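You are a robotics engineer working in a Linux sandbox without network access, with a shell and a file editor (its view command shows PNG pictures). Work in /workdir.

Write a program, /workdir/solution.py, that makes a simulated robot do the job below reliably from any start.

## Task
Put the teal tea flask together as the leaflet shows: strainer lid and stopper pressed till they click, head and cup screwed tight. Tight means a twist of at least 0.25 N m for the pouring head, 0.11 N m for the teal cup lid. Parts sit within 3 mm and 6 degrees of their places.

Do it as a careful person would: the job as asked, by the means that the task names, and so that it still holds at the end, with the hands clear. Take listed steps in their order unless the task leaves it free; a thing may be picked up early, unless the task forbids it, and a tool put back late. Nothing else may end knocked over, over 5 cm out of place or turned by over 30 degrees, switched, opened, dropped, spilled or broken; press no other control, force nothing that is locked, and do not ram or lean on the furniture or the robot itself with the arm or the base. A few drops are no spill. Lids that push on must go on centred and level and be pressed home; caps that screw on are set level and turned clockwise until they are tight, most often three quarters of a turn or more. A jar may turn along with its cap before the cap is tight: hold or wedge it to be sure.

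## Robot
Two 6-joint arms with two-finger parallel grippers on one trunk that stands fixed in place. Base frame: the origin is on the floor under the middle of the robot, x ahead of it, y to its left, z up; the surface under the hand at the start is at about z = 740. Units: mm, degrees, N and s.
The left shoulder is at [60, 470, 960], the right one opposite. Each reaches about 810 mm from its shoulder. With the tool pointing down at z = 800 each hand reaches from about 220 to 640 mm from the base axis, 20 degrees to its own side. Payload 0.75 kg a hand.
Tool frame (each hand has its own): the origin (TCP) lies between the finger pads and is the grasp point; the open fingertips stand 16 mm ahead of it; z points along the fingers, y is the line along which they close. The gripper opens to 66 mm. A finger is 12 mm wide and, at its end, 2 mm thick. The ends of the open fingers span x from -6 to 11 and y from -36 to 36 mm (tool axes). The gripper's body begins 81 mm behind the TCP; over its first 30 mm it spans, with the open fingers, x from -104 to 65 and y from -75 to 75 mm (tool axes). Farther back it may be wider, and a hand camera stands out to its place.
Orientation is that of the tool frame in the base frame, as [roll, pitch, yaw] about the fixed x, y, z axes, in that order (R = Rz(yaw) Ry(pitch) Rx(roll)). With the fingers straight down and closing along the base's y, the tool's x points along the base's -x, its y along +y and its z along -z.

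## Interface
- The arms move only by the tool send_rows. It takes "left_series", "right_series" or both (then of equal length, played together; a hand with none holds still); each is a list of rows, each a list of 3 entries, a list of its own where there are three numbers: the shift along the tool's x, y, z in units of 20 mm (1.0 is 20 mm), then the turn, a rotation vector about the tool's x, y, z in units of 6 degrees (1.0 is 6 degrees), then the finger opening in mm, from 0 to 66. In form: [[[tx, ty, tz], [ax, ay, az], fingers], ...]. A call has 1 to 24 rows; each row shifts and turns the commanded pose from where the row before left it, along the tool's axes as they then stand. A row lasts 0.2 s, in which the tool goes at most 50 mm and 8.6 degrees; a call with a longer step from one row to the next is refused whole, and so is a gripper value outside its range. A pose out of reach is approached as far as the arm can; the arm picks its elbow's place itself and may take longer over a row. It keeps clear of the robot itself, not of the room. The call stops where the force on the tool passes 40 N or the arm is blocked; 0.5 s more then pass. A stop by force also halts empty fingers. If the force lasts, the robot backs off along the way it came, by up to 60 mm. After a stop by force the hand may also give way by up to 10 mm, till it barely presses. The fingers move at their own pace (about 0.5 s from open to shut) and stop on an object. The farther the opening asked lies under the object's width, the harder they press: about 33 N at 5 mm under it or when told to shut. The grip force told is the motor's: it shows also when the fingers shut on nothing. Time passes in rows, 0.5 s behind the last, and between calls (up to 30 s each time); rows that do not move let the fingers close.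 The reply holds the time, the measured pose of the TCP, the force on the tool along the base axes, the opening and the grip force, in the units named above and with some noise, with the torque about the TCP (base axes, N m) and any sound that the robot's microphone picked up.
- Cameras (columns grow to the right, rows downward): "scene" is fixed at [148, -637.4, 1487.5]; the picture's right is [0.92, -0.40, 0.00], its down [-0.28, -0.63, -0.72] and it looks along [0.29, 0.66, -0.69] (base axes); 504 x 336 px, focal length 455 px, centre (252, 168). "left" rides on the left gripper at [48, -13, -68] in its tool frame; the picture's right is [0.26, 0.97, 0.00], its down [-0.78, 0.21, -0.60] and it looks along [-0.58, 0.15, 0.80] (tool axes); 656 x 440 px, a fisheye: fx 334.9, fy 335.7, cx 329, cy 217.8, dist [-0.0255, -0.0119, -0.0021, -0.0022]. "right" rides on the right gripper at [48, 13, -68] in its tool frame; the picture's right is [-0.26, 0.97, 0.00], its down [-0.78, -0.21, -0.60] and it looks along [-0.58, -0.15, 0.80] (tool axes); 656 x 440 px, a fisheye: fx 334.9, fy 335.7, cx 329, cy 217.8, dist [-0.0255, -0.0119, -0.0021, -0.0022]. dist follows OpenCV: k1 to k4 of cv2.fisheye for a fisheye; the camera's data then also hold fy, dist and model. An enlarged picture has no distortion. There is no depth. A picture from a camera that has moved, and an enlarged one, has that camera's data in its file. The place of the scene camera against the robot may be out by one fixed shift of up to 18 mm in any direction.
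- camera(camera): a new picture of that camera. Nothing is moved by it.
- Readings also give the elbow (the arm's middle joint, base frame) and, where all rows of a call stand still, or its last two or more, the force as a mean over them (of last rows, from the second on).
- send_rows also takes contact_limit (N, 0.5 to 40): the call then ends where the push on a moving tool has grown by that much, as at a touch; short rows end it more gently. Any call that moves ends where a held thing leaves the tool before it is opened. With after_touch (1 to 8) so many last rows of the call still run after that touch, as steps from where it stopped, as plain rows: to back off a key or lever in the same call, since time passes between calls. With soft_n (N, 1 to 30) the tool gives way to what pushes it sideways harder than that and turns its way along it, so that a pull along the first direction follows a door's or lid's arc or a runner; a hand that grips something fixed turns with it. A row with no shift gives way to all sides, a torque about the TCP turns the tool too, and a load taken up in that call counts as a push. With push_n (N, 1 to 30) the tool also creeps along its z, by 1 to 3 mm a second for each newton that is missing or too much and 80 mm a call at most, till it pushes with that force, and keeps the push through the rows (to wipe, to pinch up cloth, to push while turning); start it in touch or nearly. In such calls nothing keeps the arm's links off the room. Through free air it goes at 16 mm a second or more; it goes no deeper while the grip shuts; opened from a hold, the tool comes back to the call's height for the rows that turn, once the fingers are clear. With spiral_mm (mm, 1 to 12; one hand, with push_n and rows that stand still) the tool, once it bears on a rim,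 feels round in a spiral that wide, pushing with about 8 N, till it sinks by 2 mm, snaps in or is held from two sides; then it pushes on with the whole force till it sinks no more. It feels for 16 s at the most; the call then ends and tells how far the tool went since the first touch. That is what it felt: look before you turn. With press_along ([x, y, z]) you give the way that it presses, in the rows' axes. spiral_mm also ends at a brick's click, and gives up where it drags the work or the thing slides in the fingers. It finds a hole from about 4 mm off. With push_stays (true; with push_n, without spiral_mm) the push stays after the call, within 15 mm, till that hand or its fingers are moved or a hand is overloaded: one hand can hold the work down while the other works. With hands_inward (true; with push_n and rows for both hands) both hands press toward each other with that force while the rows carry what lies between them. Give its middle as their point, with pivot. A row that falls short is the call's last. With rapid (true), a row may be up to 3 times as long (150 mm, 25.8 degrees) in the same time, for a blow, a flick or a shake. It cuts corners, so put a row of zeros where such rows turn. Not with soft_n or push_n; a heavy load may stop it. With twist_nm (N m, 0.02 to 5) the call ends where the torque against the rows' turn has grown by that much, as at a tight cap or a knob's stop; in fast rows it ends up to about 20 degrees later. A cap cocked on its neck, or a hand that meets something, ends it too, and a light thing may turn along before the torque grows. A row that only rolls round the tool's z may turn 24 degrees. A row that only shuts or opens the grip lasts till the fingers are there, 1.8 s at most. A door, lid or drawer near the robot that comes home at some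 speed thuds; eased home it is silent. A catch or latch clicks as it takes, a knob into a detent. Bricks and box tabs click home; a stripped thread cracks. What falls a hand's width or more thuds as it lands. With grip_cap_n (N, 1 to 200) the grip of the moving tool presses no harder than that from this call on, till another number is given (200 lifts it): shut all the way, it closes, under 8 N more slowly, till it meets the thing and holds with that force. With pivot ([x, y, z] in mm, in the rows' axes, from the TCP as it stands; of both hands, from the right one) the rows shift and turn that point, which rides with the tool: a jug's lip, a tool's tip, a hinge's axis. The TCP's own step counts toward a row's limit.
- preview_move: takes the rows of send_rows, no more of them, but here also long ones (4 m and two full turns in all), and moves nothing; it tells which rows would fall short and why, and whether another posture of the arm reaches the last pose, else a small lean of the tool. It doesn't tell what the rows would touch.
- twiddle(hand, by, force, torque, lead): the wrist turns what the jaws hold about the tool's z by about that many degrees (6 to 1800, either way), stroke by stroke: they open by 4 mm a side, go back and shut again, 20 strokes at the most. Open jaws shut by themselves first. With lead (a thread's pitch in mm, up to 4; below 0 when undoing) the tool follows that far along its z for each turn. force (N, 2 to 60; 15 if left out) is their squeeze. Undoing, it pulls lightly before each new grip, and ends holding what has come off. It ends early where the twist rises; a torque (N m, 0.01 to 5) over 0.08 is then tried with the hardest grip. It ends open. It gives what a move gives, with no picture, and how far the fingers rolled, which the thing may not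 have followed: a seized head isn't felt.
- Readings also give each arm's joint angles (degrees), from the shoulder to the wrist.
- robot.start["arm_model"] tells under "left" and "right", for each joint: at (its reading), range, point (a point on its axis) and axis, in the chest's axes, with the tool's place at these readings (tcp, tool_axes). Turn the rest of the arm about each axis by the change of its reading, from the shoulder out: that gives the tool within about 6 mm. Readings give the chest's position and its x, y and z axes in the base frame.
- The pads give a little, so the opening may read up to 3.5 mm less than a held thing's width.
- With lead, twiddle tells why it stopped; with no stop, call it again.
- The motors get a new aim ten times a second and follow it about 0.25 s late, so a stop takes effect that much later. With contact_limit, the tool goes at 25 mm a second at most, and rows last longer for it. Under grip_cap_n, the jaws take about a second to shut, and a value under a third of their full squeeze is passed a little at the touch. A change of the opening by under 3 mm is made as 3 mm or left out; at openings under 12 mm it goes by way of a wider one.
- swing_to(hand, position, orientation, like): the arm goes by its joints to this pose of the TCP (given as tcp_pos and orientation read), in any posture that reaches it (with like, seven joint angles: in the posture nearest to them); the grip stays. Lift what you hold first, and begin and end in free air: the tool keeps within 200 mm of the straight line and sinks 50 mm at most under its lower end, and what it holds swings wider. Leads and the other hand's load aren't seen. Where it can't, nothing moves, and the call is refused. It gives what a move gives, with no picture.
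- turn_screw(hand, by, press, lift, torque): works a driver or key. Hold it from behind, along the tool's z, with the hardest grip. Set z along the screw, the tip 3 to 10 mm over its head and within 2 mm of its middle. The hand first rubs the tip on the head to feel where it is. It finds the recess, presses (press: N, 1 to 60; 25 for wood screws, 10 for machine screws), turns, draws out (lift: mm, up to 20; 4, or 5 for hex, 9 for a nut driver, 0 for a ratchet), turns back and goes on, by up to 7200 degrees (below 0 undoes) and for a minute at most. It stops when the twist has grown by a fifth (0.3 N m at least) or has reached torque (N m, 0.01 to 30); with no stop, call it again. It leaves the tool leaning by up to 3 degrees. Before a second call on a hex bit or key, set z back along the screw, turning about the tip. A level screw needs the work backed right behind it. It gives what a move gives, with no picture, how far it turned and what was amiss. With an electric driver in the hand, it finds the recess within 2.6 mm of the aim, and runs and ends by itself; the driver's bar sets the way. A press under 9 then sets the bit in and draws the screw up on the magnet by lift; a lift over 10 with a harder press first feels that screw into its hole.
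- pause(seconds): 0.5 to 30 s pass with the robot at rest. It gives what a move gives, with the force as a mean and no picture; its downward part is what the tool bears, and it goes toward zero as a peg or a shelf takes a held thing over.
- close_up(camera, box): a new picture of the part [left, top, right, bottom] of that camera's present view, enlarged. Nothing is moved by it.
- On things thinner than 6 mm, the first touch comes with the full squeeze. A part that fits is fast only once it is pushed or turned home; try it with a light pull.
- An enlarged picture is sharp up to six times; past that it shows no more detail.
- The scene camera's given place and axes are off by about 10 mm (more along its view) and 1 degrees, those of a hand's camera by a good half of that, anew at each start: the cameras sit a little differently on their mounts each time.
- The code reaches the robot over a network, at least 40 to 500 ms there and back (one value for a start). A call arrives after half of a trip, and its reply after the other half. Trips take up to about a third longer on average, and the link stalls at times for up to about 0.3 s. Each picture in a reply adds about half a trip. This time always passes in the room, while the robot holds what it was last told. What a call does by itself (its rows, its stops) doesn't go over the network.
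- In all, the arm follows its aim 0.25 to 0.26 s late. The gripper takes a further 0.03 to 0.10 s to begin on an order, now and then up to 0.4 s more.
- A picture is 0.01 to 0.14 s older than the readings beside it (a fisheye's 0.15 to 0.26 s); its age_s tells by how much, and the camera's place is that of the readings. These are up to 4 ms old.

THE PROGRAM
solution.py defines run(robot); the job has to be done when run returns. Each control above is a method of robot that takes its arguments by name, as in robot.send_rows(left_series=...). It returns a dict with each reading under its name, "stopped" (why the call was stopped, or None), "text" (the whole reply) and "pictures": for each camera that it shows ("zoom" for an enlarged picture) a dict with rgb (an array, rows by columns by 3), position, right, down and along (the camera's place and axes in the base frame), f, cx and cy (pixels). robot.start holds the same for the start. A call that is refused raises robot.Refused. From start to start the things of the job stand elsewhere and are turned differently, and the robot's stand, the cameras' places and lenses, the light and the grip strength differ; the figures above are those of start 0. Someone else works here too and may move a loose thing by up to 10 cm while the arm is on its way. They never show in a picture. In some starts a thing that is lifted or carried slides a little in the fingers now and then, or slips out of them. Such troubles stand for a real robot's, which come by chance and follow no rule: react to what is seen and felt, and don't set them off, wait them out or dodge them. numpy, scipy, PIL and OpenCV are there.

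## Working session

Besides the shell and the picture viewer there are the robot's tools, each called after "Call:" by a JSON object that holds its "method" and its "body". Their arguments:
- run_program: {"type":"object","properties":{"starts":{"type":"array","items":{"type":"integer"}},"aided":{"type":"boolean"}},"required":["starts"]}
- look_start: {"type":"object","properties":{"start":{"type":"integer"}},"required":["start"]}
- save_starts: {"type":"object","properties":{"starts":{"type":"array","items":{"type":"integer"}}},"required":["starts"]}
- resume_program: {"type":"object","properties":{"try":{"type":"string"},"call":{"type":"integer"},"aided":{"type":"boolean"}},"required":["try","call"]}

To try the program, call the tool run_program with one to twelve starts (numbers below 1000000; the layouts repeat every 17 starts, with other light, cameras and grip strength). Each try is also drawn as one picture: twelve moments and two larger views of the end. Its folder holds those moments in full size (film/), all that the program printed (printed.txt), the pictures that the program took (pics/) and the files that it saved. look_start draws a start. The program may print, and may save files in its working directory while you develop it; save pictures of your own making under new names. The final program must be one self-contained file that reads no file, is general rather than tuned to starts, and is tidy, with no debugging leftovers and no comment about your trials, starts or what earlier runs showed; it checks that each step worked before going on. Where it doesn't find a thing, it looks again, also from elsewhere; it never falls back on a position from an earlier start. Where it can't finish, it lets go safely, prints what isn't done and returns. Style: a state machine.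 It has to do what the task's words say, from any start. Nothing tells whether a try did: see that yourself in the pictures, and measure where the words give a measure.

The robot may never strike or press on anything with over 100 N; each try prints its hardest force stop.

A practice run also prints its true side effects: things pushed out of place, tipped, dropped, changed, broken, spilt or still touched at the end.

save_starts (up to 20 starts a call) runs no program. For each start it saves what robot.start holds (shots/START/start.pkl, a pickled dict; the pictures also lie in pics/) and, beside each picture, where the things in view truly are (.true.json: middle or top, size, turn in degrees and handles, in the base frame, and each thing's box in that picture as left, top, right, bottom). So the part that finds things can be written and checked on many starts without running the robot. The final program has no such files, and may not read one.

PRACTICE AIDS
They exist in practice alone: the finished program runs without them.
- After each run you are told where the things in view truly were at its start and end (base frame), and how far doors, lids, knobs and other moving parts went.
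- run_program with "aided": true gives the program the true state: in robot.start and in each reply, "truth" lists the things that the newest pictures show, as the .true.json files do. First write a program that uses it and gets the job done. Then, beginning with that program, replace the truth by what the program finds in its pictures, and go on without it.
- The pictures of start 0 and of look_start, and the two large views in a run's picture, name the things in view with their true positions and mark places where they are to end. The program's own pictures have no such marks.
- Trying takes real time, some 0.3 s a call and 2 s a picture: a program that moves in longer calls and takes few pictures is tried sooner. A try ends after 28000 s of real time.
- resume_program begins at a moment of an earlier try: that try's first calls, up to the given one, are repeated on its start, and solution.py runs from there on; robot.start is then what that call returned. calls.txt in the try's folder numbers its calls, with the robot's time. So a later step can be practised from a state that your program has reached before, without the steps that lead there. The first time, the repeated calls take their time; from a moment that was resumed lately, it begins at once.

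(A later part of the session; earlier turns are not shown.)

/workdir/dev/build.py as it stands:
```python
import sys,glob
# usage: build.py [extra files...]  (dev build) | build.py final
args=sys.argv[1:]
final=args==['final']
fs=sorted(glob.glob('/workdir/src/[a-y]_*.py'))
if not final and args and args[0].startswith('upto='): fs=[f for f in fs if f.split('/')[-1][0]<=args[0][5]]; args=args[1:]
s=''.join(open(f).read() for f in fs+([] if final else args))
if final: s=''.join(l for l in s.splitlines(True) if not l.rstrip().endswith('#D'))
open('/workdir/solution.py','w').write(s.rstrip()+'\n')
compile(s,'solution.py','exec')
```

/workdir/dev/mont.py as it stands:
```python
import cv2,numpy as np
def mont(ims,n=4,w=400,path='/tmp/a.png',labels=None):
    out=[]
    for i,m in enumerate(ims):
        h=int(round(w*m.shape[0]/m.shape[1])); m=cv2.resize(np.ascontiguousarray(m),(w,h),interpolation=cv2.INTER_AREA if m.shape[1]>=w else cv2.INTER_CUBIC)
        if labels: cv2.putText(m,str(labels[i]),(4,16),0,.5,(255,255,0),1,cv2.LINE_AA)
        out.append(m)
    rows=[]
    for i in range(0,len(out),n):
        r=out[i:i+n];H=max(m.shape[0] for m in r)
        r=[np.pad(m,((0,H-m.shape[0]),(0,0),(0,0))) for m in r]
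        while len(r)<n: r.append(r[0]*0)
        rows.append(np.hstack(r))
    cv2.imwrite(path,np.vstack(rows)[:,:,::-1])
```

```bash
cd /workdir && sed -n 1,330p src/f_job.py
```

```text
# ----------------------------------------------------------------------- job

# Poses of the left hand from which the table is searched: x, y, z, yaw and pitch.
LOOKOUTS = [(400, 420, 1060, -90, -12), (400, 170, 1050, -110, 0), (350, 210, 1050, 70, 0), (290, 200, 1050, -15, -12),
            (490, 340, 1040, 0, -10), (450, 130, 1040, -160, 0), (330, 20, 1020, -60, 0)]
ROLL_AXIS = np.array([0.7, 0, TIPS[2]])
TRIES = 5       # troubles at one step of the job before it is given up


class Job:
    """The state machine: each state is a method that returns the next one, or raises Trouble."""

    def __init__(self, robot):
        self.robot = robot
        self.arms = [Arm(robot, side) for side in SIGN]
        self.marks, self.pairs = {}, []
        self.levels = {name: REST_TOP if name in RINGS else TABLE for name in PARTS}
        self.station, self.rest, self.loop = None, [], None
        self.step, self.troubles, self.fastened = 0, 0, False
        self.arm, self.pitch = self.arms[0], 0
        self.errand = None      # a part that is being moved on the table before the job begins
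        self.held = None        # the part in the fingers, in the tool frame
        self.top = None         # the part that has been laid on the flask

    # what is known

    @property
    def name(self):
        return self.errand or ORDER[self.step]

    @property
    def part(self):
        return PARTS[self.name]

    @property
    def other(self):
        return self.arms[1 - self.arms.index(self.arm)]

    def flask(self):
        return Solid(stack(self.step), self.marks[FLASK].solid.foot)

    def layout(self):
        feet = {name: mark.solid.foot for name, mark in self.marks.items()}
        return Layout(self.arms, self.step, feet, self.rest, self.loop)

    def others(self):
        """What stands on the table beside the part that is being worked on."""
        loose = [self.marks[name].solid for name in self.layout().loose() if name != self.name]
        return loose + [self.flask()] * (self.name != FLASK)

    def note(self, name, view, solid, untouched=True):
        """Takes a sighting of a standing part into the calibration, and gives the part's place after that."""
        sighting = Sighting(view, solid)
        if name in RINGS:
            self.levels[name] = min(TABLE, REST_TOP, key=lambda level: abs(level - solid.foot[2]))
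        foot = sighting.foot_on(self.levels[name])
        if not untouched or np.linalg.norm(foot - self.marks[name].solid.foot) > 11:
            self.marks[name] = Mark(solid.shape, foot, self.levels[name])
        self.pairs.append((sighting, self.marks[name]))
        calibrate(self.arms, self.pairs, (8, 3, 3))
        log("   note", name, "score %.2f" % solid.score, sighting.terms(self.marks[name])[0], solid.foot, tilt(solid.axis))  #D
        return sighting.seen.carried(*view.arm.pose(view.q))

    def measure(self, arm, solid, span, slack, screens=()):
        """Looks closely at a solid that should be within span of this place."""
        view = arm.look([solid], span + 4, screens)
        found = locate(view, solid, span, slack)
        shot(view, [found], "%.2f" % found.score)  #D
        keep(self, view, found)  #D
        if found.score < (0.45 if isinstance(solid.shape, Stack) else 0.6):
            raise Trouble("a part isn't where it was last seen")
        return view, found

    def measure_held(self, screens=()):
        """Finds the part in the fingers, also if it has slid or swung there."""
        expected = self.held.carried(*self.arm.pose())
        view = self.arm.look([expected], 14, screens)
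        found = locate(view, expected, 6, 4)
        if found.score < 0.8:
            pinch = view.p + view.R @ (TIPS - [0, 0, 3])
            swings = [view.R @ spin(1, angle) @ view.R.T for angle in range(-24, 25, 8)]
            found = max(found, *(locate(view, expected.carried(pinch - swing @ pinch + slide * view.R[:, 2], swing), 8, 6)
                                 for swing in swings for slide in (0, 8)), key=lambda solid: solid.score)
        shot(view, [found], "held %.2f" % found.score)  #D
        keep(self, view, found)  #D
        log("   held %.2f" % found.score, found.within(view.p, view.R).foot, found.within(view.p, view.R).axis, self.arm.width, "moved", found.foot - expected.foot)  #D
        if found.score < 0.6:
            raise Trouble(f"the {self.name} isn't to be seen in the fingers")
        self.held = found.within(view.p, view.R)

    def check_flask(self):
        """Makes sure that the flask still stands under the held part."""
        view = self.arm.look([self.flask()], 8, [self.held.carried(*self.arm.pose())])
        found = fit(view, self.flask(), 0.5)
        shot(view, [found], "check %.2f" % found.score)  #D
        log("   check %.2f" % found.score, found.at(self.part.entry) - self.station - self.part.entry * UP, len(visible_contour(view, self.flask())[0]))  #D
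        if found.score < 0.4:
            raise Caught("the flask isn't where it was last seen")

    def check_free(self):
        """Makes sure that the flask hasn't swung the part in the fingers."""
        free = self.held
        self.measure_held([self.flask()])
        log("   swung", np.degrees(np.linalg.norm(free.axis - self.held.axis)))  #D
        if np.linalg.norm(free.axis - self.held.axis) > np.radians(8):
            raise Caught(f"the {self.name} has caught on the rim")
        if self.name == SEAL:   # it springs back
            self.held = free

    # getting about

    def over(self, arm, p, R, height):
        """A reachable place at this height over p, drawn toward the shoulder as far as needed."""
        inward = unit((SHOULDER[arm.side] - p) * [1, 1, 0])
        for pull in range(0, 150, 10):
            place = np.r_[p[:2], max(p[2], height)] + pull * inward
            if arm.solve(place - 8 * inward, R) is not None:
                return place
        raise Trouble(f"the {arm.side} arm can't rise there")

    def rise(self, arm, height):
        p, R = arm.pose()
        if p[2] < height - 5:
            arm.glide(self.over(arm, p, R, height), R, step=25)

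    def park(self, arm):
        q = arm.joints_for(np.array([290, 430 * SIGN[arm.side], 1030.0]), leaning(0, 0))
        if np.abs(q - arm.q).max() > 5:
            self.rise(arm, 985)
            arm.swing(q)

    def travel(self, p, R):
        """Takes the working hand and its load to a pose, over the top of everything."""
        arm = self.arm
        tallest = max(60 if self.held and self.name == FLASK else stack(self.step).height,
                      self.top.at(self.top.shape.height)[2] - TABLE if self.top else 0)
        height = TABLE + tallest + 30 + (np.linalg.norm(self.held.foot) if self.held else 20)
        self.rise(arm, height)
        high = self.over(arm, p, R, height)
        arm.swing(arm.joints_for(high, R))
        if np.linalg.norm(high - p) > 3:
            arm.glide(p, R, step=20)
        arm.send([], 2)

    def pose_for(self, foot, dip=0.0):
        """The tool's pose that has the held part upright with its underside here; dip lowers a ring's far side."""
        R = outward(self.arm, foot, self.pitch)
        for _ in range(2):
            R = turn(np.cross(R @ self.held.axis, unit(UP + dip * R[:, 1] * SIGN[self.arm.side]))) @ R
        return foot - R @ self.held.foot, R

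    def pose_over(self, height, beyond=0.0, dip=0.0):
        """That pose for this height over the station, or so far beyond it as seen from the fingers."""
        away = outward(self.arm, self.station, 0)[:, 1] * SIGN[self.arm.side]
        return self.pose_for(self.station + height * UP + beyond * away, dip)

    def bring(self, pose, across, along):
        self.arm.glide(*pose, step=4, rest=3)
        self.arm.settle(*pose, self.held.foot, across, along)

    def let_go(self, lift):
        arm = self.arm
        arm.set_grip(min(self.part.width + 16, OPEN))
        self.held = None
        p, R = arm.pose()
        arm.glide(self.over(arm, p + lift * UP, R, 0), R)

    def spare_place(self):
        """The free place at which the held part is best put down."""
        layout, rooms = self.layout(), []
        posts = layout.posts(self.name) + self.rest + [[*self.station[:2], 45, TABLE]] * (self.name != FLASK)
        for place in SPARE_PLACES:
            p, R = self.pose_for(place)
            gap = min(np.linalg.norm(place[:2] - post[:2]) - post[2] for post in posts)
            if gap > GAP and room_along(self.arm, [p, p + 75 * UP], R, posts) > 4:
                rooms.append((min(gap, 100) - 0.2 * max(np.linalg.norm((place - SHOULDER[self.arm.side])[:2]), 450), place))
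        if not rooms:
            raise Trouble(f"there is no room to put the {self.name} down")
        roomy = [place for _, place in sorted(rooms, key=lambda room: -room[0])[:10]]
        return max(roomy, key=lambda place: layout.moved(self.name, place).rate(self.station))

    def set_down(self, place):
        """Stands the held part on the table, and looks whether it stands."""
        shape = self.held.shape
        self.travel(*self.pose_for(place + 70 * UP))
        with suppress(Trouble):
            self.measure_held()
        self.arm.glide(*self.pose_for(place + 8 * UP), rest=3)
        self.arm.glide(*self.pose_for(place - (0 if self.name in RINGS else 3) * UP), step=3, rest=3)
        self.let_go(shape.height - self.part.tips + 25)
        self.note(self.name, *self.measure(self.arm, Solid(shape, place), 8, 1, self.others()), False)

    def use_nearer_hand(self):
        self.arm = min(self.arms, key=lambda arm: np.linalg.norm(self.station - SHOULDER[arm.side]))
        self.park(self.other)

    def come_over(self, solid, R, opening, height, point, screens=()):
        """Measures the flask or the part on it, and brings a point of the working hand to this height on that."""
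        arm = self.arm
        arm.set_grip(OPEN)
        self.travel(solid.at(solid.shape.height + 18) - R @ point, R)
        p = self.measure(arm, solid, 8, 1.5, screens)[1].at(height) - R @ point
        arm.set_grip(opening)
        arm.glide(p, R, step=8, rest=3)
        arm.settle(p, R, point, 0.7, 1.8)
        return p

    def clear_hands(self):
        """Opens both hands, backs them off the way their fingers point, the upright one first, and parks them."""
        for arm in sorted(self.arms, key=lambda arm: arm.pose()[1][2, 2]):
            p, R = arm.pose()
            if p[2] < 980:
                arm.set_grip(min(arm.width + 16, OPEN))
                arm.glide(self.over(arm, p - (75 if tilt(-R[:, 2]) > 60 else 35) * R[:, 2], R, 0), R)
            self.park(arm)
        self.held = None

    # states

    def prepare(self):
        """Learns how each camera sits on its hand."""
        for arm in self.arms:
            self.park(arm)
            if self.troubles:
                arm.roll(30 * self.troubles, 20, rest=2)
            pictures = []
            for opening in (30, OPEN):
                arm.set_grip(opening)
                reply = self.robot.close_up(camera=arm.side, box=[160, 90, 500, 330])
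                pictures.append((reply["pictures"]["zoom"], arm.width))
            if arm.find_fingertips(pictures) < 0.7:
                raise Trouble(f"the {arm.side} camera doesn't show the fingertips clearly")
        return self.survey

    def survey(self):
        """Finds the flask and the loose parts from several sides, and with them the errors of the arms' readings."""
        shapes = {**{name: SHAPES[name] for name in ORDER[self.step + bool(self.top):]}, FLASK: stack(self.step)}
        detections, earlier, known = {name: [] for name in shapes}, self.pairs, self.marks
        for lookouts in (LOOKOUTS[:4], LOOKOUTS[4:]):
            for arm in self.arms:
                sign = SIGN[arm.side]
                arm.set_grip(OPEN)
                for x, y, z, yaw, pitch in lookouts:
                    yaw += 12 * (self.troubles % 3)
                    arm.swing(arm.joints_for(np.array([x, y * sign, z], float), leaning(yaw * sign, pitch)))
                    arm.send([], 2)
                    view = arm.overview()
                    keep(self, view, None)  #D
                    for name, views in detections.items():
                        found = detect(view, name, shapes[name], self.levels[name])
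                        for step in (self.step - 1, self.step) if name == FLASK and self.step > 5 else ():
                            found += detect(view, ORDER[step], stack(step + 1), TABLE, PARTS[ORDER[step]].seat)
                        views.append([Sighting(view, solid) for solid in sorted(found, key=lambda s: -s.score)])
                self.park(arm)
            for reach in (70, 25, 8):
                chosen = agree(detections, self.levels, reach)
                self.marks = {name: Mark(shapes[name], foot, self.levels[name]) for name, (foot, _) in chosen.items()}
                self.pairs = earlier + [(s, self.marks[name]) for name, (_, group) in chosen.items() for s in group]
                calibrate(self.arms, self.pairs, (30, 10, 5, 3, 3))
            log("survey", {k: (len(g), *f[:2].round().tolist()) for k, (f, g) in chosen.items()})  #D
            if len(chosen) == len(shapes) and min(len(group) for _, group in chosen.values()) > 1:
                break
        later = {name: known[name] for name in ORDER[self.step + 1:] if name in known and self.step}
        self.marks = {**later, **self.marks}
        missing = [name for name in shapes if name not in self.marks]
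        if missing and (not self.step or missing != [self.name]):
            raise Trouble("not found: " + ", ".join(missing))
        if not self.step:
            return self.plan
        self.station = self.marks[FLASK].solid.foot
        return self.inspect if missing or self.top else self.take

    def plan(self):
        """Chooses where the flask is put together."""
        seal, ring = (self.marks[name].solid.foot for name in RINGS)
        self.loop = unit((ring - seal) * [1, 1, 0])
        self.rest = [[*(seal + self.loop * along)[:2], 21, REST_TOP + 6] for along in range(-15, 135, 20)]
        layout = self.layout()
        self.station = max([layout.feet[FLASK], *STATIONS], key=layout.rate)
        log("station", self.station, layout.rate(self.station), layout.crowd(self.station), [arm.errors for arm in self.arms])  #D
        return self.make_room

    def make_room(self):
        """Has the parts that stand at the station put aside, and then the flask brought there."""
        layout = self.layout()
        astray = [FLASK] * int(np.linalg.norm(layout.feet[FLASK] - self.station) > 10)
        self.errand = next(iter(layout.crowd(self.station) + astray), None)
        return self.take if self.errand else self.advance

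    def advance(self):
        self.step, self.troubles, self.fastened, self.top, self.errand = self.step + 1, 0, False, None, None
        log("==", ORDER[self.step:][:1])  #D
        return self.take if self.step < len(ORDER) else self.finish

    def take(self):
        """Takes this step's part from the table, or off the flask if it lies there badly."""
        name, part, solid = self.name, self.part, self.top or self.marks[self.name].solid
        _, arm, R, self.pitch = self.layout().grip(name, self.station if self.step or name == FLASK else None, self.top)
        if arm is None:
            raise Trouble(f"no hand has room to take the {name}")
        log("   grip", name, arm.side, "score %.0f yaw %.0f pitch %d" % (_, heading(-R[:, 0]), self.pitch))  #D
        self.arm, point = arm, grip_point(arm, part, self.pitch)
        screens = self.others()
        self.park(self.other)
        arm.set_grip(min(part.width + 22, OPEN))
        self.travel(solid.at(part.tips) - R @ point - STANDOFF * R[:, 2], R)
        view, solid = self.measure(arm, solid, 14, 4 if self.top else 1, screens)
        if name == CARRY_RING:
            self.loop = loop_direction(arm.overview(), solid)
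            log("   loop", heading(self.loop), R[:, 1] @ self.loop)  #D
            if abs(R[:, 1] @ self.loop) > 0.6:
                return self.again(self.take)
        if not self.top:
            solid = self.note(name, view, solid, not self.troubles)
        p = solid.at(part.tips) - R @ point - (solid.shape.height - part.tips + 12) * R[:, 2]
        arm.glide(p, R, rest=3)
        arm.settle(p, R, TIPS, 1.5, 3)
        solid = self.measure(arm, solid, 4, 1, screens)[1]
        p = solid.at(part.tips) - R @ point
        arm.glide(p, R, step=6, rest=3)
        arm.settle(p, R, TIPS, 1.5, 0.6 if part.wall else 1.2)
        held = solid.within(*arm.pose())
        arm.set_grip(0, part.grip)
        log("   gripped", arm.width, arm.reply[arm.side + "_grasp_force"], held.foot, held.axis)  #D
        if not self.grips_part():
            raise Trouble(f"the fingers didn't close on the {name}")
        self.held, self.top = held.moved([0, point[1] - held.middle[1], 0]), None
        self.levels[name] = TABLE
```

```bash
cd /workdir && sed -n 330,600p src/f_job.py
```

```text
        self.levels[name] = TABLE
        arm.glide(self.over(arm, p + 70 * UP, R, 0), R)
        return self.put_down if self.errand else self.align

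    def grips_part(self):
        return max(self.part.width - 4.5, 1.5) < self.arm.width < self.part.width + 2

    def put_down(self):
        self.set_down(self.station if self.name == FLASK else self.spare_place())
        return self.advance if self.name == FLASK else self.make_room

    def align(self):
        """Measures the held part and the flask in one pose, and brings the part over its place."""
        arm, part, flask = self.arm, self.part, self.flask()
        p, R = self.pose_for(flask.at(flask.shape.height + 25))
        self.travel(p + 65 * R[:, 1] * SIGN[arm.side] - (part.tips + 25) * R[:, 2] * [1, 1, 0], R)
        self.measure_held()
        flask = self.note(FLASK, *self.measure(arm, flask, 12, 0.5, [self.held.carried(*arm.pose())]), False)
        self.station = flask.at(part.entry) - part.entry * UP
        arm.glide(*self.pose_over(flask.shape.height + 22))
        if self.name in RINGS:
            return self.hook
        arm.glide(*self.pose_over(part.entry + 13), step=8, rest=3)
        self.measure_held()
        self.check_flask()
        self.bring(self.pose_over(part.entry + 4), 0.45, 2)
        return self.insert

    def hook(self):
        """Dips a ring's far side behind the neck, draws it against the neck and lays its near side over."""
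        arm, rim, dip = self.arm, self.part.entry, RINGS[self.name]
        arm.glide(*self.pose_over(rim + 16, 3, dip), step=6, rest=3)
        self.measure_held()
        self.check_flask()
        self.bring(self.pose_over(rim + 9, 3, dip), 0.7, 2)
        self.bring(self.pose_over(rim - 0.5, 3, dip), 1, 1.2)
        self.check_free()
        self.bring(self.pose_over(rim - 0.5, -1.2, dip), 0.8, 1.5)
        if self.name == CARRY_RING:
            arm.glide(*self.pose_over(rim - 6.5, -1), step=2, rest=3)
            log("   hooked", self.held.carried(*arm.pose()).foot - self.station, arm.pose()[1][:, 1] * SIGN[arm.side])  #D
            shot(arm.look([self.held.carried(*arm.pose())], 14), [self.held.carried(*arm.pose())], "hooked")  #D
            return self.insert
        p, R = self.pose_over(self.part.letgo, -2, 0.12)
        p[2] += max(TABLE + rim + 0.2 - (p + FINGER[:3] @ R.T)[:, 2].min(), 0)     # the inner finger stays over the rim
        self.bring((p, R), 1.2, 0.7)
        log("   hooked", self.held.carried(*arm.pose()).foot - self.station, arm.pose()[1][:, 1] * SIGN[arm.side], "tip", (arm.pose()[0] + FINGER[:3] @ arm.pose()[1].T)[:, 2].min() - TABLE - rim)  #D
        shot(arm.look([self.held.carried(*arm.pose())], 14), [self.held.carried(*arm.pose())], "hooked")  #D
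        return self.release

    def insert(self):
        """Lowers the part in stages, to where it belongs or to where it is well on and goes no farther."""
        arm, part = self.arm, self.part
        first, arm.snapped = max(part.entry - 10, part.letgo), False
        for height in np.linspace(first, part.letgo, int(np.ceil((first - part.letgo) / 22)) + 1):
            before = arm.force  #D
            arm.glide(*self.pose_over(height), step=4, rest=3)
            short = self.held.carried(*arm.pose()).foot - self.station - height * UP
            log("   lowered", height, short, arm.force - before, arm.width)  #D
            if short[2] > 6 and height == first:
                raise Caught(f"the {self.name} doesn't go on")
            if short[2] > 6:
                break
            if height == first and first > part.letgo and self.name not in CAPS:
                self.check_free()
        self.fastened = arm.snapped and self.name in CLICKS
        return self.release

    def release(self):
        self.top = self.held.carried(*self.arm.pose())
        self.let_go(self.part.entry - self.part.letgo + 30)
        return self.inspect

    def find_top(self, view, flask):
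        """The part as it lies on the flask: in or over its place, or cocked on the neck."""
        part, shape = self.part, SHAPES[self.name]
        view.screens = view.screens + [flask]
        whole = len(visible_contour(view, Solid(shape, flask.at(part.seat)))[0]) + 1

        def merit(solid):
            return solid.score * min(len(visible_contour(view, solid)[0]) / whole + 0.1, 1)

        heights = np.linspace(part.seat, part.entry, int((part.entry - part.seat) / 12) + 3)
        fits = [fit(view, Solid(shape, flask.at(part.seat + rise)), 2, 5) for rise in (-1.5, 0, 1.5, 3, 4.5, 6)]
        fits += [fit(view, Solid(shape, flask.at(height)), 4) for height in heights]
        if max(map(merit, fits)) < 0.75:
            fits += [locate(view, Solid(shape, flask.at(part.entry)), 8, 4)]
            fits += [fit(view, Solid(shape, flask.at(part.entry - drop) + shift * way, UP + slope * way), 8)
                     for way in CIRCLE for drop, shift, slope in COCKED]
        top = max(fits, key=merit)
        top.score = merit(top)
        return top

    def inspect(self):
        """Measures how the part lies on the flask, and decides what it still needs."""
        if not serves(self.arm, self.station + 160 * UP, 0):
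            self.use_nearer_hand()
        arm, part, shape, flask = self.arm, self.part, SHAPES[self.name], self.flask()
        R = outward(arm, self.station, 0)
        self.top = Solid(shape, flask.at(part.entry))
        arm.set_grip(OPEN)
        self.travel(self.over(arm, self.top.at(shape.height + 35) + 45 * R[:, 0], R, 0), R)
        top = Solid(shape, flask.at(part.seat))
        view = arm.look([flask, self.top], 8)
        fingers = view.screens
        for _ in range(2):
            view.screens = fingers + [top]
            flask = locate(view, flask, 6, 0.5)
            view.screens = fingers
            top = self.find_top(view, flask)
        proud = top.foot[2] - flask.foot[2] - part.seat
        shot(view, [top], "inspect %.2f %.2f" % (flask.score, top.score))  #D
        keep(self, view, top)  #D
        log("   inspect", flask.foot, "%.2f" % flask.score, top.foot - flask.at(part.seat), "tilt", tilt(top.axis), "%.2f" % top.score, self.fastened)  #D
        if flask.score < 0.45 or top.score < 0.62 or proud < -3.5:
            self.top = None
            raise Trouble(f"the {self.name} isn't to be seen on the flask")
        self.top, self.station = top, np.r_[flask.foot[:2], TABLE]
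        self.marks[FLASK] = Mark(flask.shape, flask.foot, TABLE)
        level, loose = tilt(top.axis) < 4, self.name in CLICKS or self.name in CAPS
        if level and (proud < 3.2 if self.fastened else proud < 2.3 and not loose):
            return self.advance
        if self.fastened:
            self.fastened = False
            raise Trouble(f"the {self.name} isn't home")
        if level and self.name in CLICKS and proud < 4.2:
            return self.press
        if level and self.name in CAPS and proud < 8.5:
            return self.hold
        round_neck = self.name in RINGS and part.seat + proud + 0.38 * tilt(top.axis) < part.entry + 2
        if round_neck and self.name == SEAL:
            return self.advance     # the carry ring takes it down
        return self.again(self.comb if round_neck and self.troubles % 3 < 2 else self.take)

    def comb(self):
        """Strokes the carry ring down to its place if it has stuck, with one fingertip on its high side."""
        self.use_nearer_hand()
        arm, part, R = self.arm, self.part, outward(self.arm, self.station, 0)
        if tilt(self.top.axis) > 4:
            R = spin(2, wrap(2 * (heading(self.top.axis) - heading(R[:, 1]))) / 2) @ R
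        start = part.entry + 13
        p = self.come_over(self.flask(), R, 45, start, TIPS, [self.top])
        for height in np.linspace(part.entry - 2, part.seat + self.top.shape.height, 3):
            arm.glide(p + (height - start) * UP, R, step=3, rest=3)
            log("   combed", height, arm.pose()[0] - p - (height - start) * UP, arm.force)  #D
            if arm.pose()[0][2] > p[2] + height - start + 6:
                break
        arm.set_grip(OPEN)
        arm.glide(p + 10 * UP, R)
        return self.inspect

    def press(self):
        """Presses on the part with both fingertips, harder and harder, till it clicks."""
        self.use_nearer_hand()
        arm, (opening, face) = self.arm, CLICKS[self.name]
        R = outward(arm, self.station, 0)
        p = self.come_over(self.top, R, opening, face + 4, TIPS)
        arm.snapped = False
        arm.glide(p - 5.5 * UP, R, step=2)
        touch = arm.aim.copy()
        try:
            for force in (8, 15, 21, 27, 33, 52):
                arm.send([touch + arm.pressing(force, TIPS)], 2)
                log("   press", force, arm.pose()[0] - p, arm.force, arm.snapped)  #D
                if arm.snapped:
                    break
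            arm.send([touch], 1)
        except Stopped:
            arm.send([], 2)
        self.fastened = arm.snapped
        arm.glide(p + 25 * UP, R)
        if not self.fastened:
            raise Trouble(f"the {self.name} hasn't clicked")
        arm.set_grip(OPEN)
        return self.inspect

    def hold(self):
        """Grips the flask's body from the side, and brings the other hand round the cap."""
        flask = self.flask()
        _, holder, R, _ = self.layout().hold()
        if holder is None:
            raise Trouble("no hand has room to hold the flask")
        for arm in self.arms:
            self.park(arm)
        p = flask.at(HOLD_HEIGHT) - R @ HOLD_POINT
        holder.set_grip(OPEN)
        holder.swing(holder.joints_for(p - 90 * R[:, 2] + (150 + 25 * self.troubles) * UP, R))
        holder.glide(p - 75 * R[:, 2] + 12 * UP, R, step=15, rest=4)
        flask = self.measure(holder, flask, 10, 1, [self.top])[1]
        log("   holder sees", holder.side, heading(R[:, 2]), flask.foot - self.station, flask.axis, flask.score)  #D
        p = flask.at(HOLD_HEIGHT) - R @ HOLD_POINT
        holder.glide(p - 40 * R[:, 2], R, rest=3)
        holder.settle(p - 40 * R[:, 2], R, TIPS, 2, 3)
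        holder.glide(p, R, step=10, rest=3)
        holder.settle(p, R, TIPS, 1.2, 2)
        holder.set_grip(0)
        log("   holding", holder.width, holder.force, holder.q, holder.pose()[0] - p)  #D
        if not 48 < holder.width < 54:
            raise Trouble("the fingers didn't close on the flask's body")
        self.arm = self.arms[1 - self.arms.index(holder)]
        self.come_over(self.top, outward(self.arm, self.station, 0), OPEN, self.part.tips + 2, ROLL_AXIS)
        return self.screw

    def screw(self):
        """Runs the cap down in long strokes with a light grip, and tightens it wherever it resists."""
        arm, (tight, light, firm) = self.arm, CAPS[self.name]
        for _ in range(6):
            arm.set_grip(OPEN)
            arm.roll(-158 - arm.q[5], 22)
            arm.roll(6, 3, rest=2)
            friction = max(arm.twist, 0.04)
            log("   stroke", arm.pose()[0], "friction", arm.twist)  #D
            arm.set_grip(0, light)
            if not self.grips_part():
                raise Trouble(f"the fingers didn't close on the {self.name}")
            try:
                arm.roll(275, 12, LEAD, twist_nm=0.08)
                resists = arm.twist > friction + 0.08
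            except Stopped:
                resists = True
            log("   turned to", arm.q[5], arm.twist, arm.width, arm.force)  #D
            if resists and self.tighten(friction + tight + SPARE_TWIST, firm):
                self.fastened = True
                self.clear_hands()
                return self.inspect
        raise Trouble(f"the {self.name} doesn't get tight")

    def tighten(self, goal, grip):
        """Turns on in small steps; true once the last three readings show the twist at the goal."""
        arm, start, twists = self.arm, self.arm.q[5], [0, 0, 0]
        arm.set_grip(0, grip)
        while np.mean(twists[-3:]) < goal:
            if arm.q[5] > min(start + 25, 160) or len(twists) > 25:
                return False
            arm.roll(np.clip((goal + 0.1 - twists[-1]) * 6, 0.4, 2.5), 3, rest=2)
            twists.append(arm.twist)
            log("   tighten", arm.q[5], "twist %.2f" % arm.twist, "goal %.2f" % goal, "holder", arm.reply[self.other.side + "_torque"][2], "grip", arm.reply[arm.side + "_grasp_force"], arm.width)  #D
        return True

    def recover(self):
        """Puts a held part down in a free place, clears the hands and starts the step again with a search."""
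        if self.held:
            self.arm.send([], 12)
        if self.held and self.arm.width > 1.5 and self.troubles < TRIES + 2:
            self.set_down(self.spare_place())
        self.clear_hands()
        self.errand = None
        if self.troubles >= TRIES or self.step == len(ORDER):
            return self.report
        return self.survey if self.marks else self.prepare

    def finish(self):
        self.clear_hands()
        return self.report

    def report(self):
        left = ORDER[max(self.step, 1):]
        print("Not done: " + ", ".join(left) if left else "The flask is put together.")

    def again(self, state):
        """Counts a trouble, and goes on with this state unless there have been too many."""
        self.troubles += 1
        return state if self.troubles < TRIES else self.recover if self.troubles < TRIES + 4 else self.report

    def after(self, trouble):
        """The state that follows a trouble."""
        print(f"Trouble: {trouble}")
        log("TROUBLE", trouble)  #D
        return self.again(self.align if isinstance(trouble, Caught) and self.troubles % 3 < 2 else self.recover)
```

```bash
cd /workdir && for d in runs/035_*; do echo == $d; grep -n -E "found no way|^ *[0-9]+ T |DROP" $d/log.txt | cut -c1-420; done; cat dev/lab.py
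```

```text
== runs/035_start0
13: 199 DROP grip sleeve straight 0
20: 216 T a part isn't where it was last seen
28: 236 DROP red stopper straight 0
37: 264 T the left arm refused a move: it found no way there; nothing moved
46: 291 DROP carry ring straight 0
56: 328 DROP orange seal straight 50
65: 349 DROP pouring head straight 0
76: 383 T the right arm refused a move: it found no way there; nothing moved
84: 409 DROP flask body straight 100
== runs/035_start12
14: 184 DROP cup lid straight 0
22: 207 DROP leaf basket tilted 60 True
34: 232 T the left arm was stopped in row 6 (left hand): the held thing left the tool; the commanded pose is now the measured one
44: 259 DROP grip sleeve tilted 45 True
54: 287 DROP pouring head straight 100
65: 314 T the left arm refused a move: it found no way there; nothing moved
74: 337 DROP orange seal straight 100
84: 362 DROP strainer lid tilted 75 True
92: 385 DROP flask body straight 100
== runs/035_start15
13: 184 DROP grip sleeve straight 0
21: 205 DROP red stopper tilted 60 True
29: 229 DROP pouring head straight 100
40: 252 DROP strainer lid tilted 45 True
49: 274 DROP cup lid straight 100
58: 299 T the left arm refused a move: it found no way there; nothing moved
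67: 322 DROP orange seal straight 0
76: 343 DROP carry ring straight 100
85: 362 DROP flask body straight 0
== runs/035_start3
13: 121 DROP leaf basket straight 50
24: 147 DROP orange seal straight 100
34: 173 DROP cup lid straight 100
44: 199 DROP grip sleeve tilted 45 True
52: 224 DROP pouring head straight 50
61: 248 DROP strainer lid tilted 45 True
71: 276 DROP carry ring straight 100
82: 306 T the right arm refused a move: it found no way there; nothing moved
92: 329 DROP flask body straight 0
== runs/035_start5
12: 119 DROP leaf basket straight 50
21: 142 T the left arm refused a move: it found no way there; nothing moved
30: 167 DROP orange seal straight 0
40: 190 T the right arm refused a move: it found no way there; nothing moved
49: 212 DROP grip sleeve straight 0
58: 236 DROP carry ring straight 0
66: 259 DROP cup lid straight 50
75: 283 DROP pouring head tilted 75 True
84: 311 DROP flask body straight 0
== runs/035_start8
14: 121 DROP carry ring straight 0
21: 139 T a part isn't where it was last seen
31: 163 DROP leaf basket straight 0
41: 186 T the left arm refused a move: it found no way there; nothing moved
51: 209 DROP strainer lid straight 0
60: 234 DROP red stopper tilted 60 True
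69: 258 DROP pouring head straight 50
78: 282 DROP orange seal straight 0
87: 313 DROP flask body straight 50
"""offline helper: from lab import *; V=views('024_start3'); view,solid=mk(V[i])"""
import sys,glob,pickle,types,time,os
_src=''.join(open(f).read() for f in sorted(glob.glob('/workdir/src/[a-x]_*.py')))
exec(compile(_src,'src','exec'))
np.set_printoptions(linewidth=220, suppress=True, precision=2)
def log(*a): pass
def shot(*a): pass
def keep(*a): pass
sys.path.insert(0,'/workdir/dev')
from mont import mont
def views(run): return pickle.load(open(sorted(glob.glob('/workdir/runs/*'+run))[-1]+'/views.pkl','rb'))
def pic(V,n): return [v for v in V if v['n']==n and 'dist' not in v['pic']][0]
def mkarm(side):
    a=Arm.__new__(Arm); a.side=side; a.errors=np.zeros(11); a.mount=np.zeros(6); return a
def mk(v,arm=None):
    a=arm or mkarm(v['side']); a.errors=v['errors']; a.mount=v['mount']; a.q=v['q']; a.width=v['width']
    p=dict(v['pic']); p['rgb']=cv2.imdecode(p['rgb'],1); w=v['what']
    shape=SHAPES[w] if isinstance(w,str) else Stack([(SHAPES[n],h) for n,h in w])
    s=Solid(shape,v['foot'],v['axis']); s.score=v['score']
    return a.view(p),s
def draw(view,solids,label=''):
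    im=np.ascontiguousarray(view.picture['rgb']).copy()
    for s in solids:
        pts=visible_contour(view,s,2)[0]
        for u in view.project(pts) if len(pts) else (): cv2.circle(im,(int(round(u[0])),int(round(u[1]))),1,(255,255,0),-1)
    cv2.putText(im,label,(4,24),0,.7,(0,255,0),2,cv2.LINE_AA)
    S=max(im.shape[:2]); return cv2.copyMakeBorder(im,0,S-im.shape[0],0,S-im.shape[1],cv2.BORDER_CONSTANT)
```

```bash
cd /workdir && cp -r src dev/src_v5 && python3 dev/build.py dev/devlog.py && grep -c HACK solution.py
```

```text
2
```

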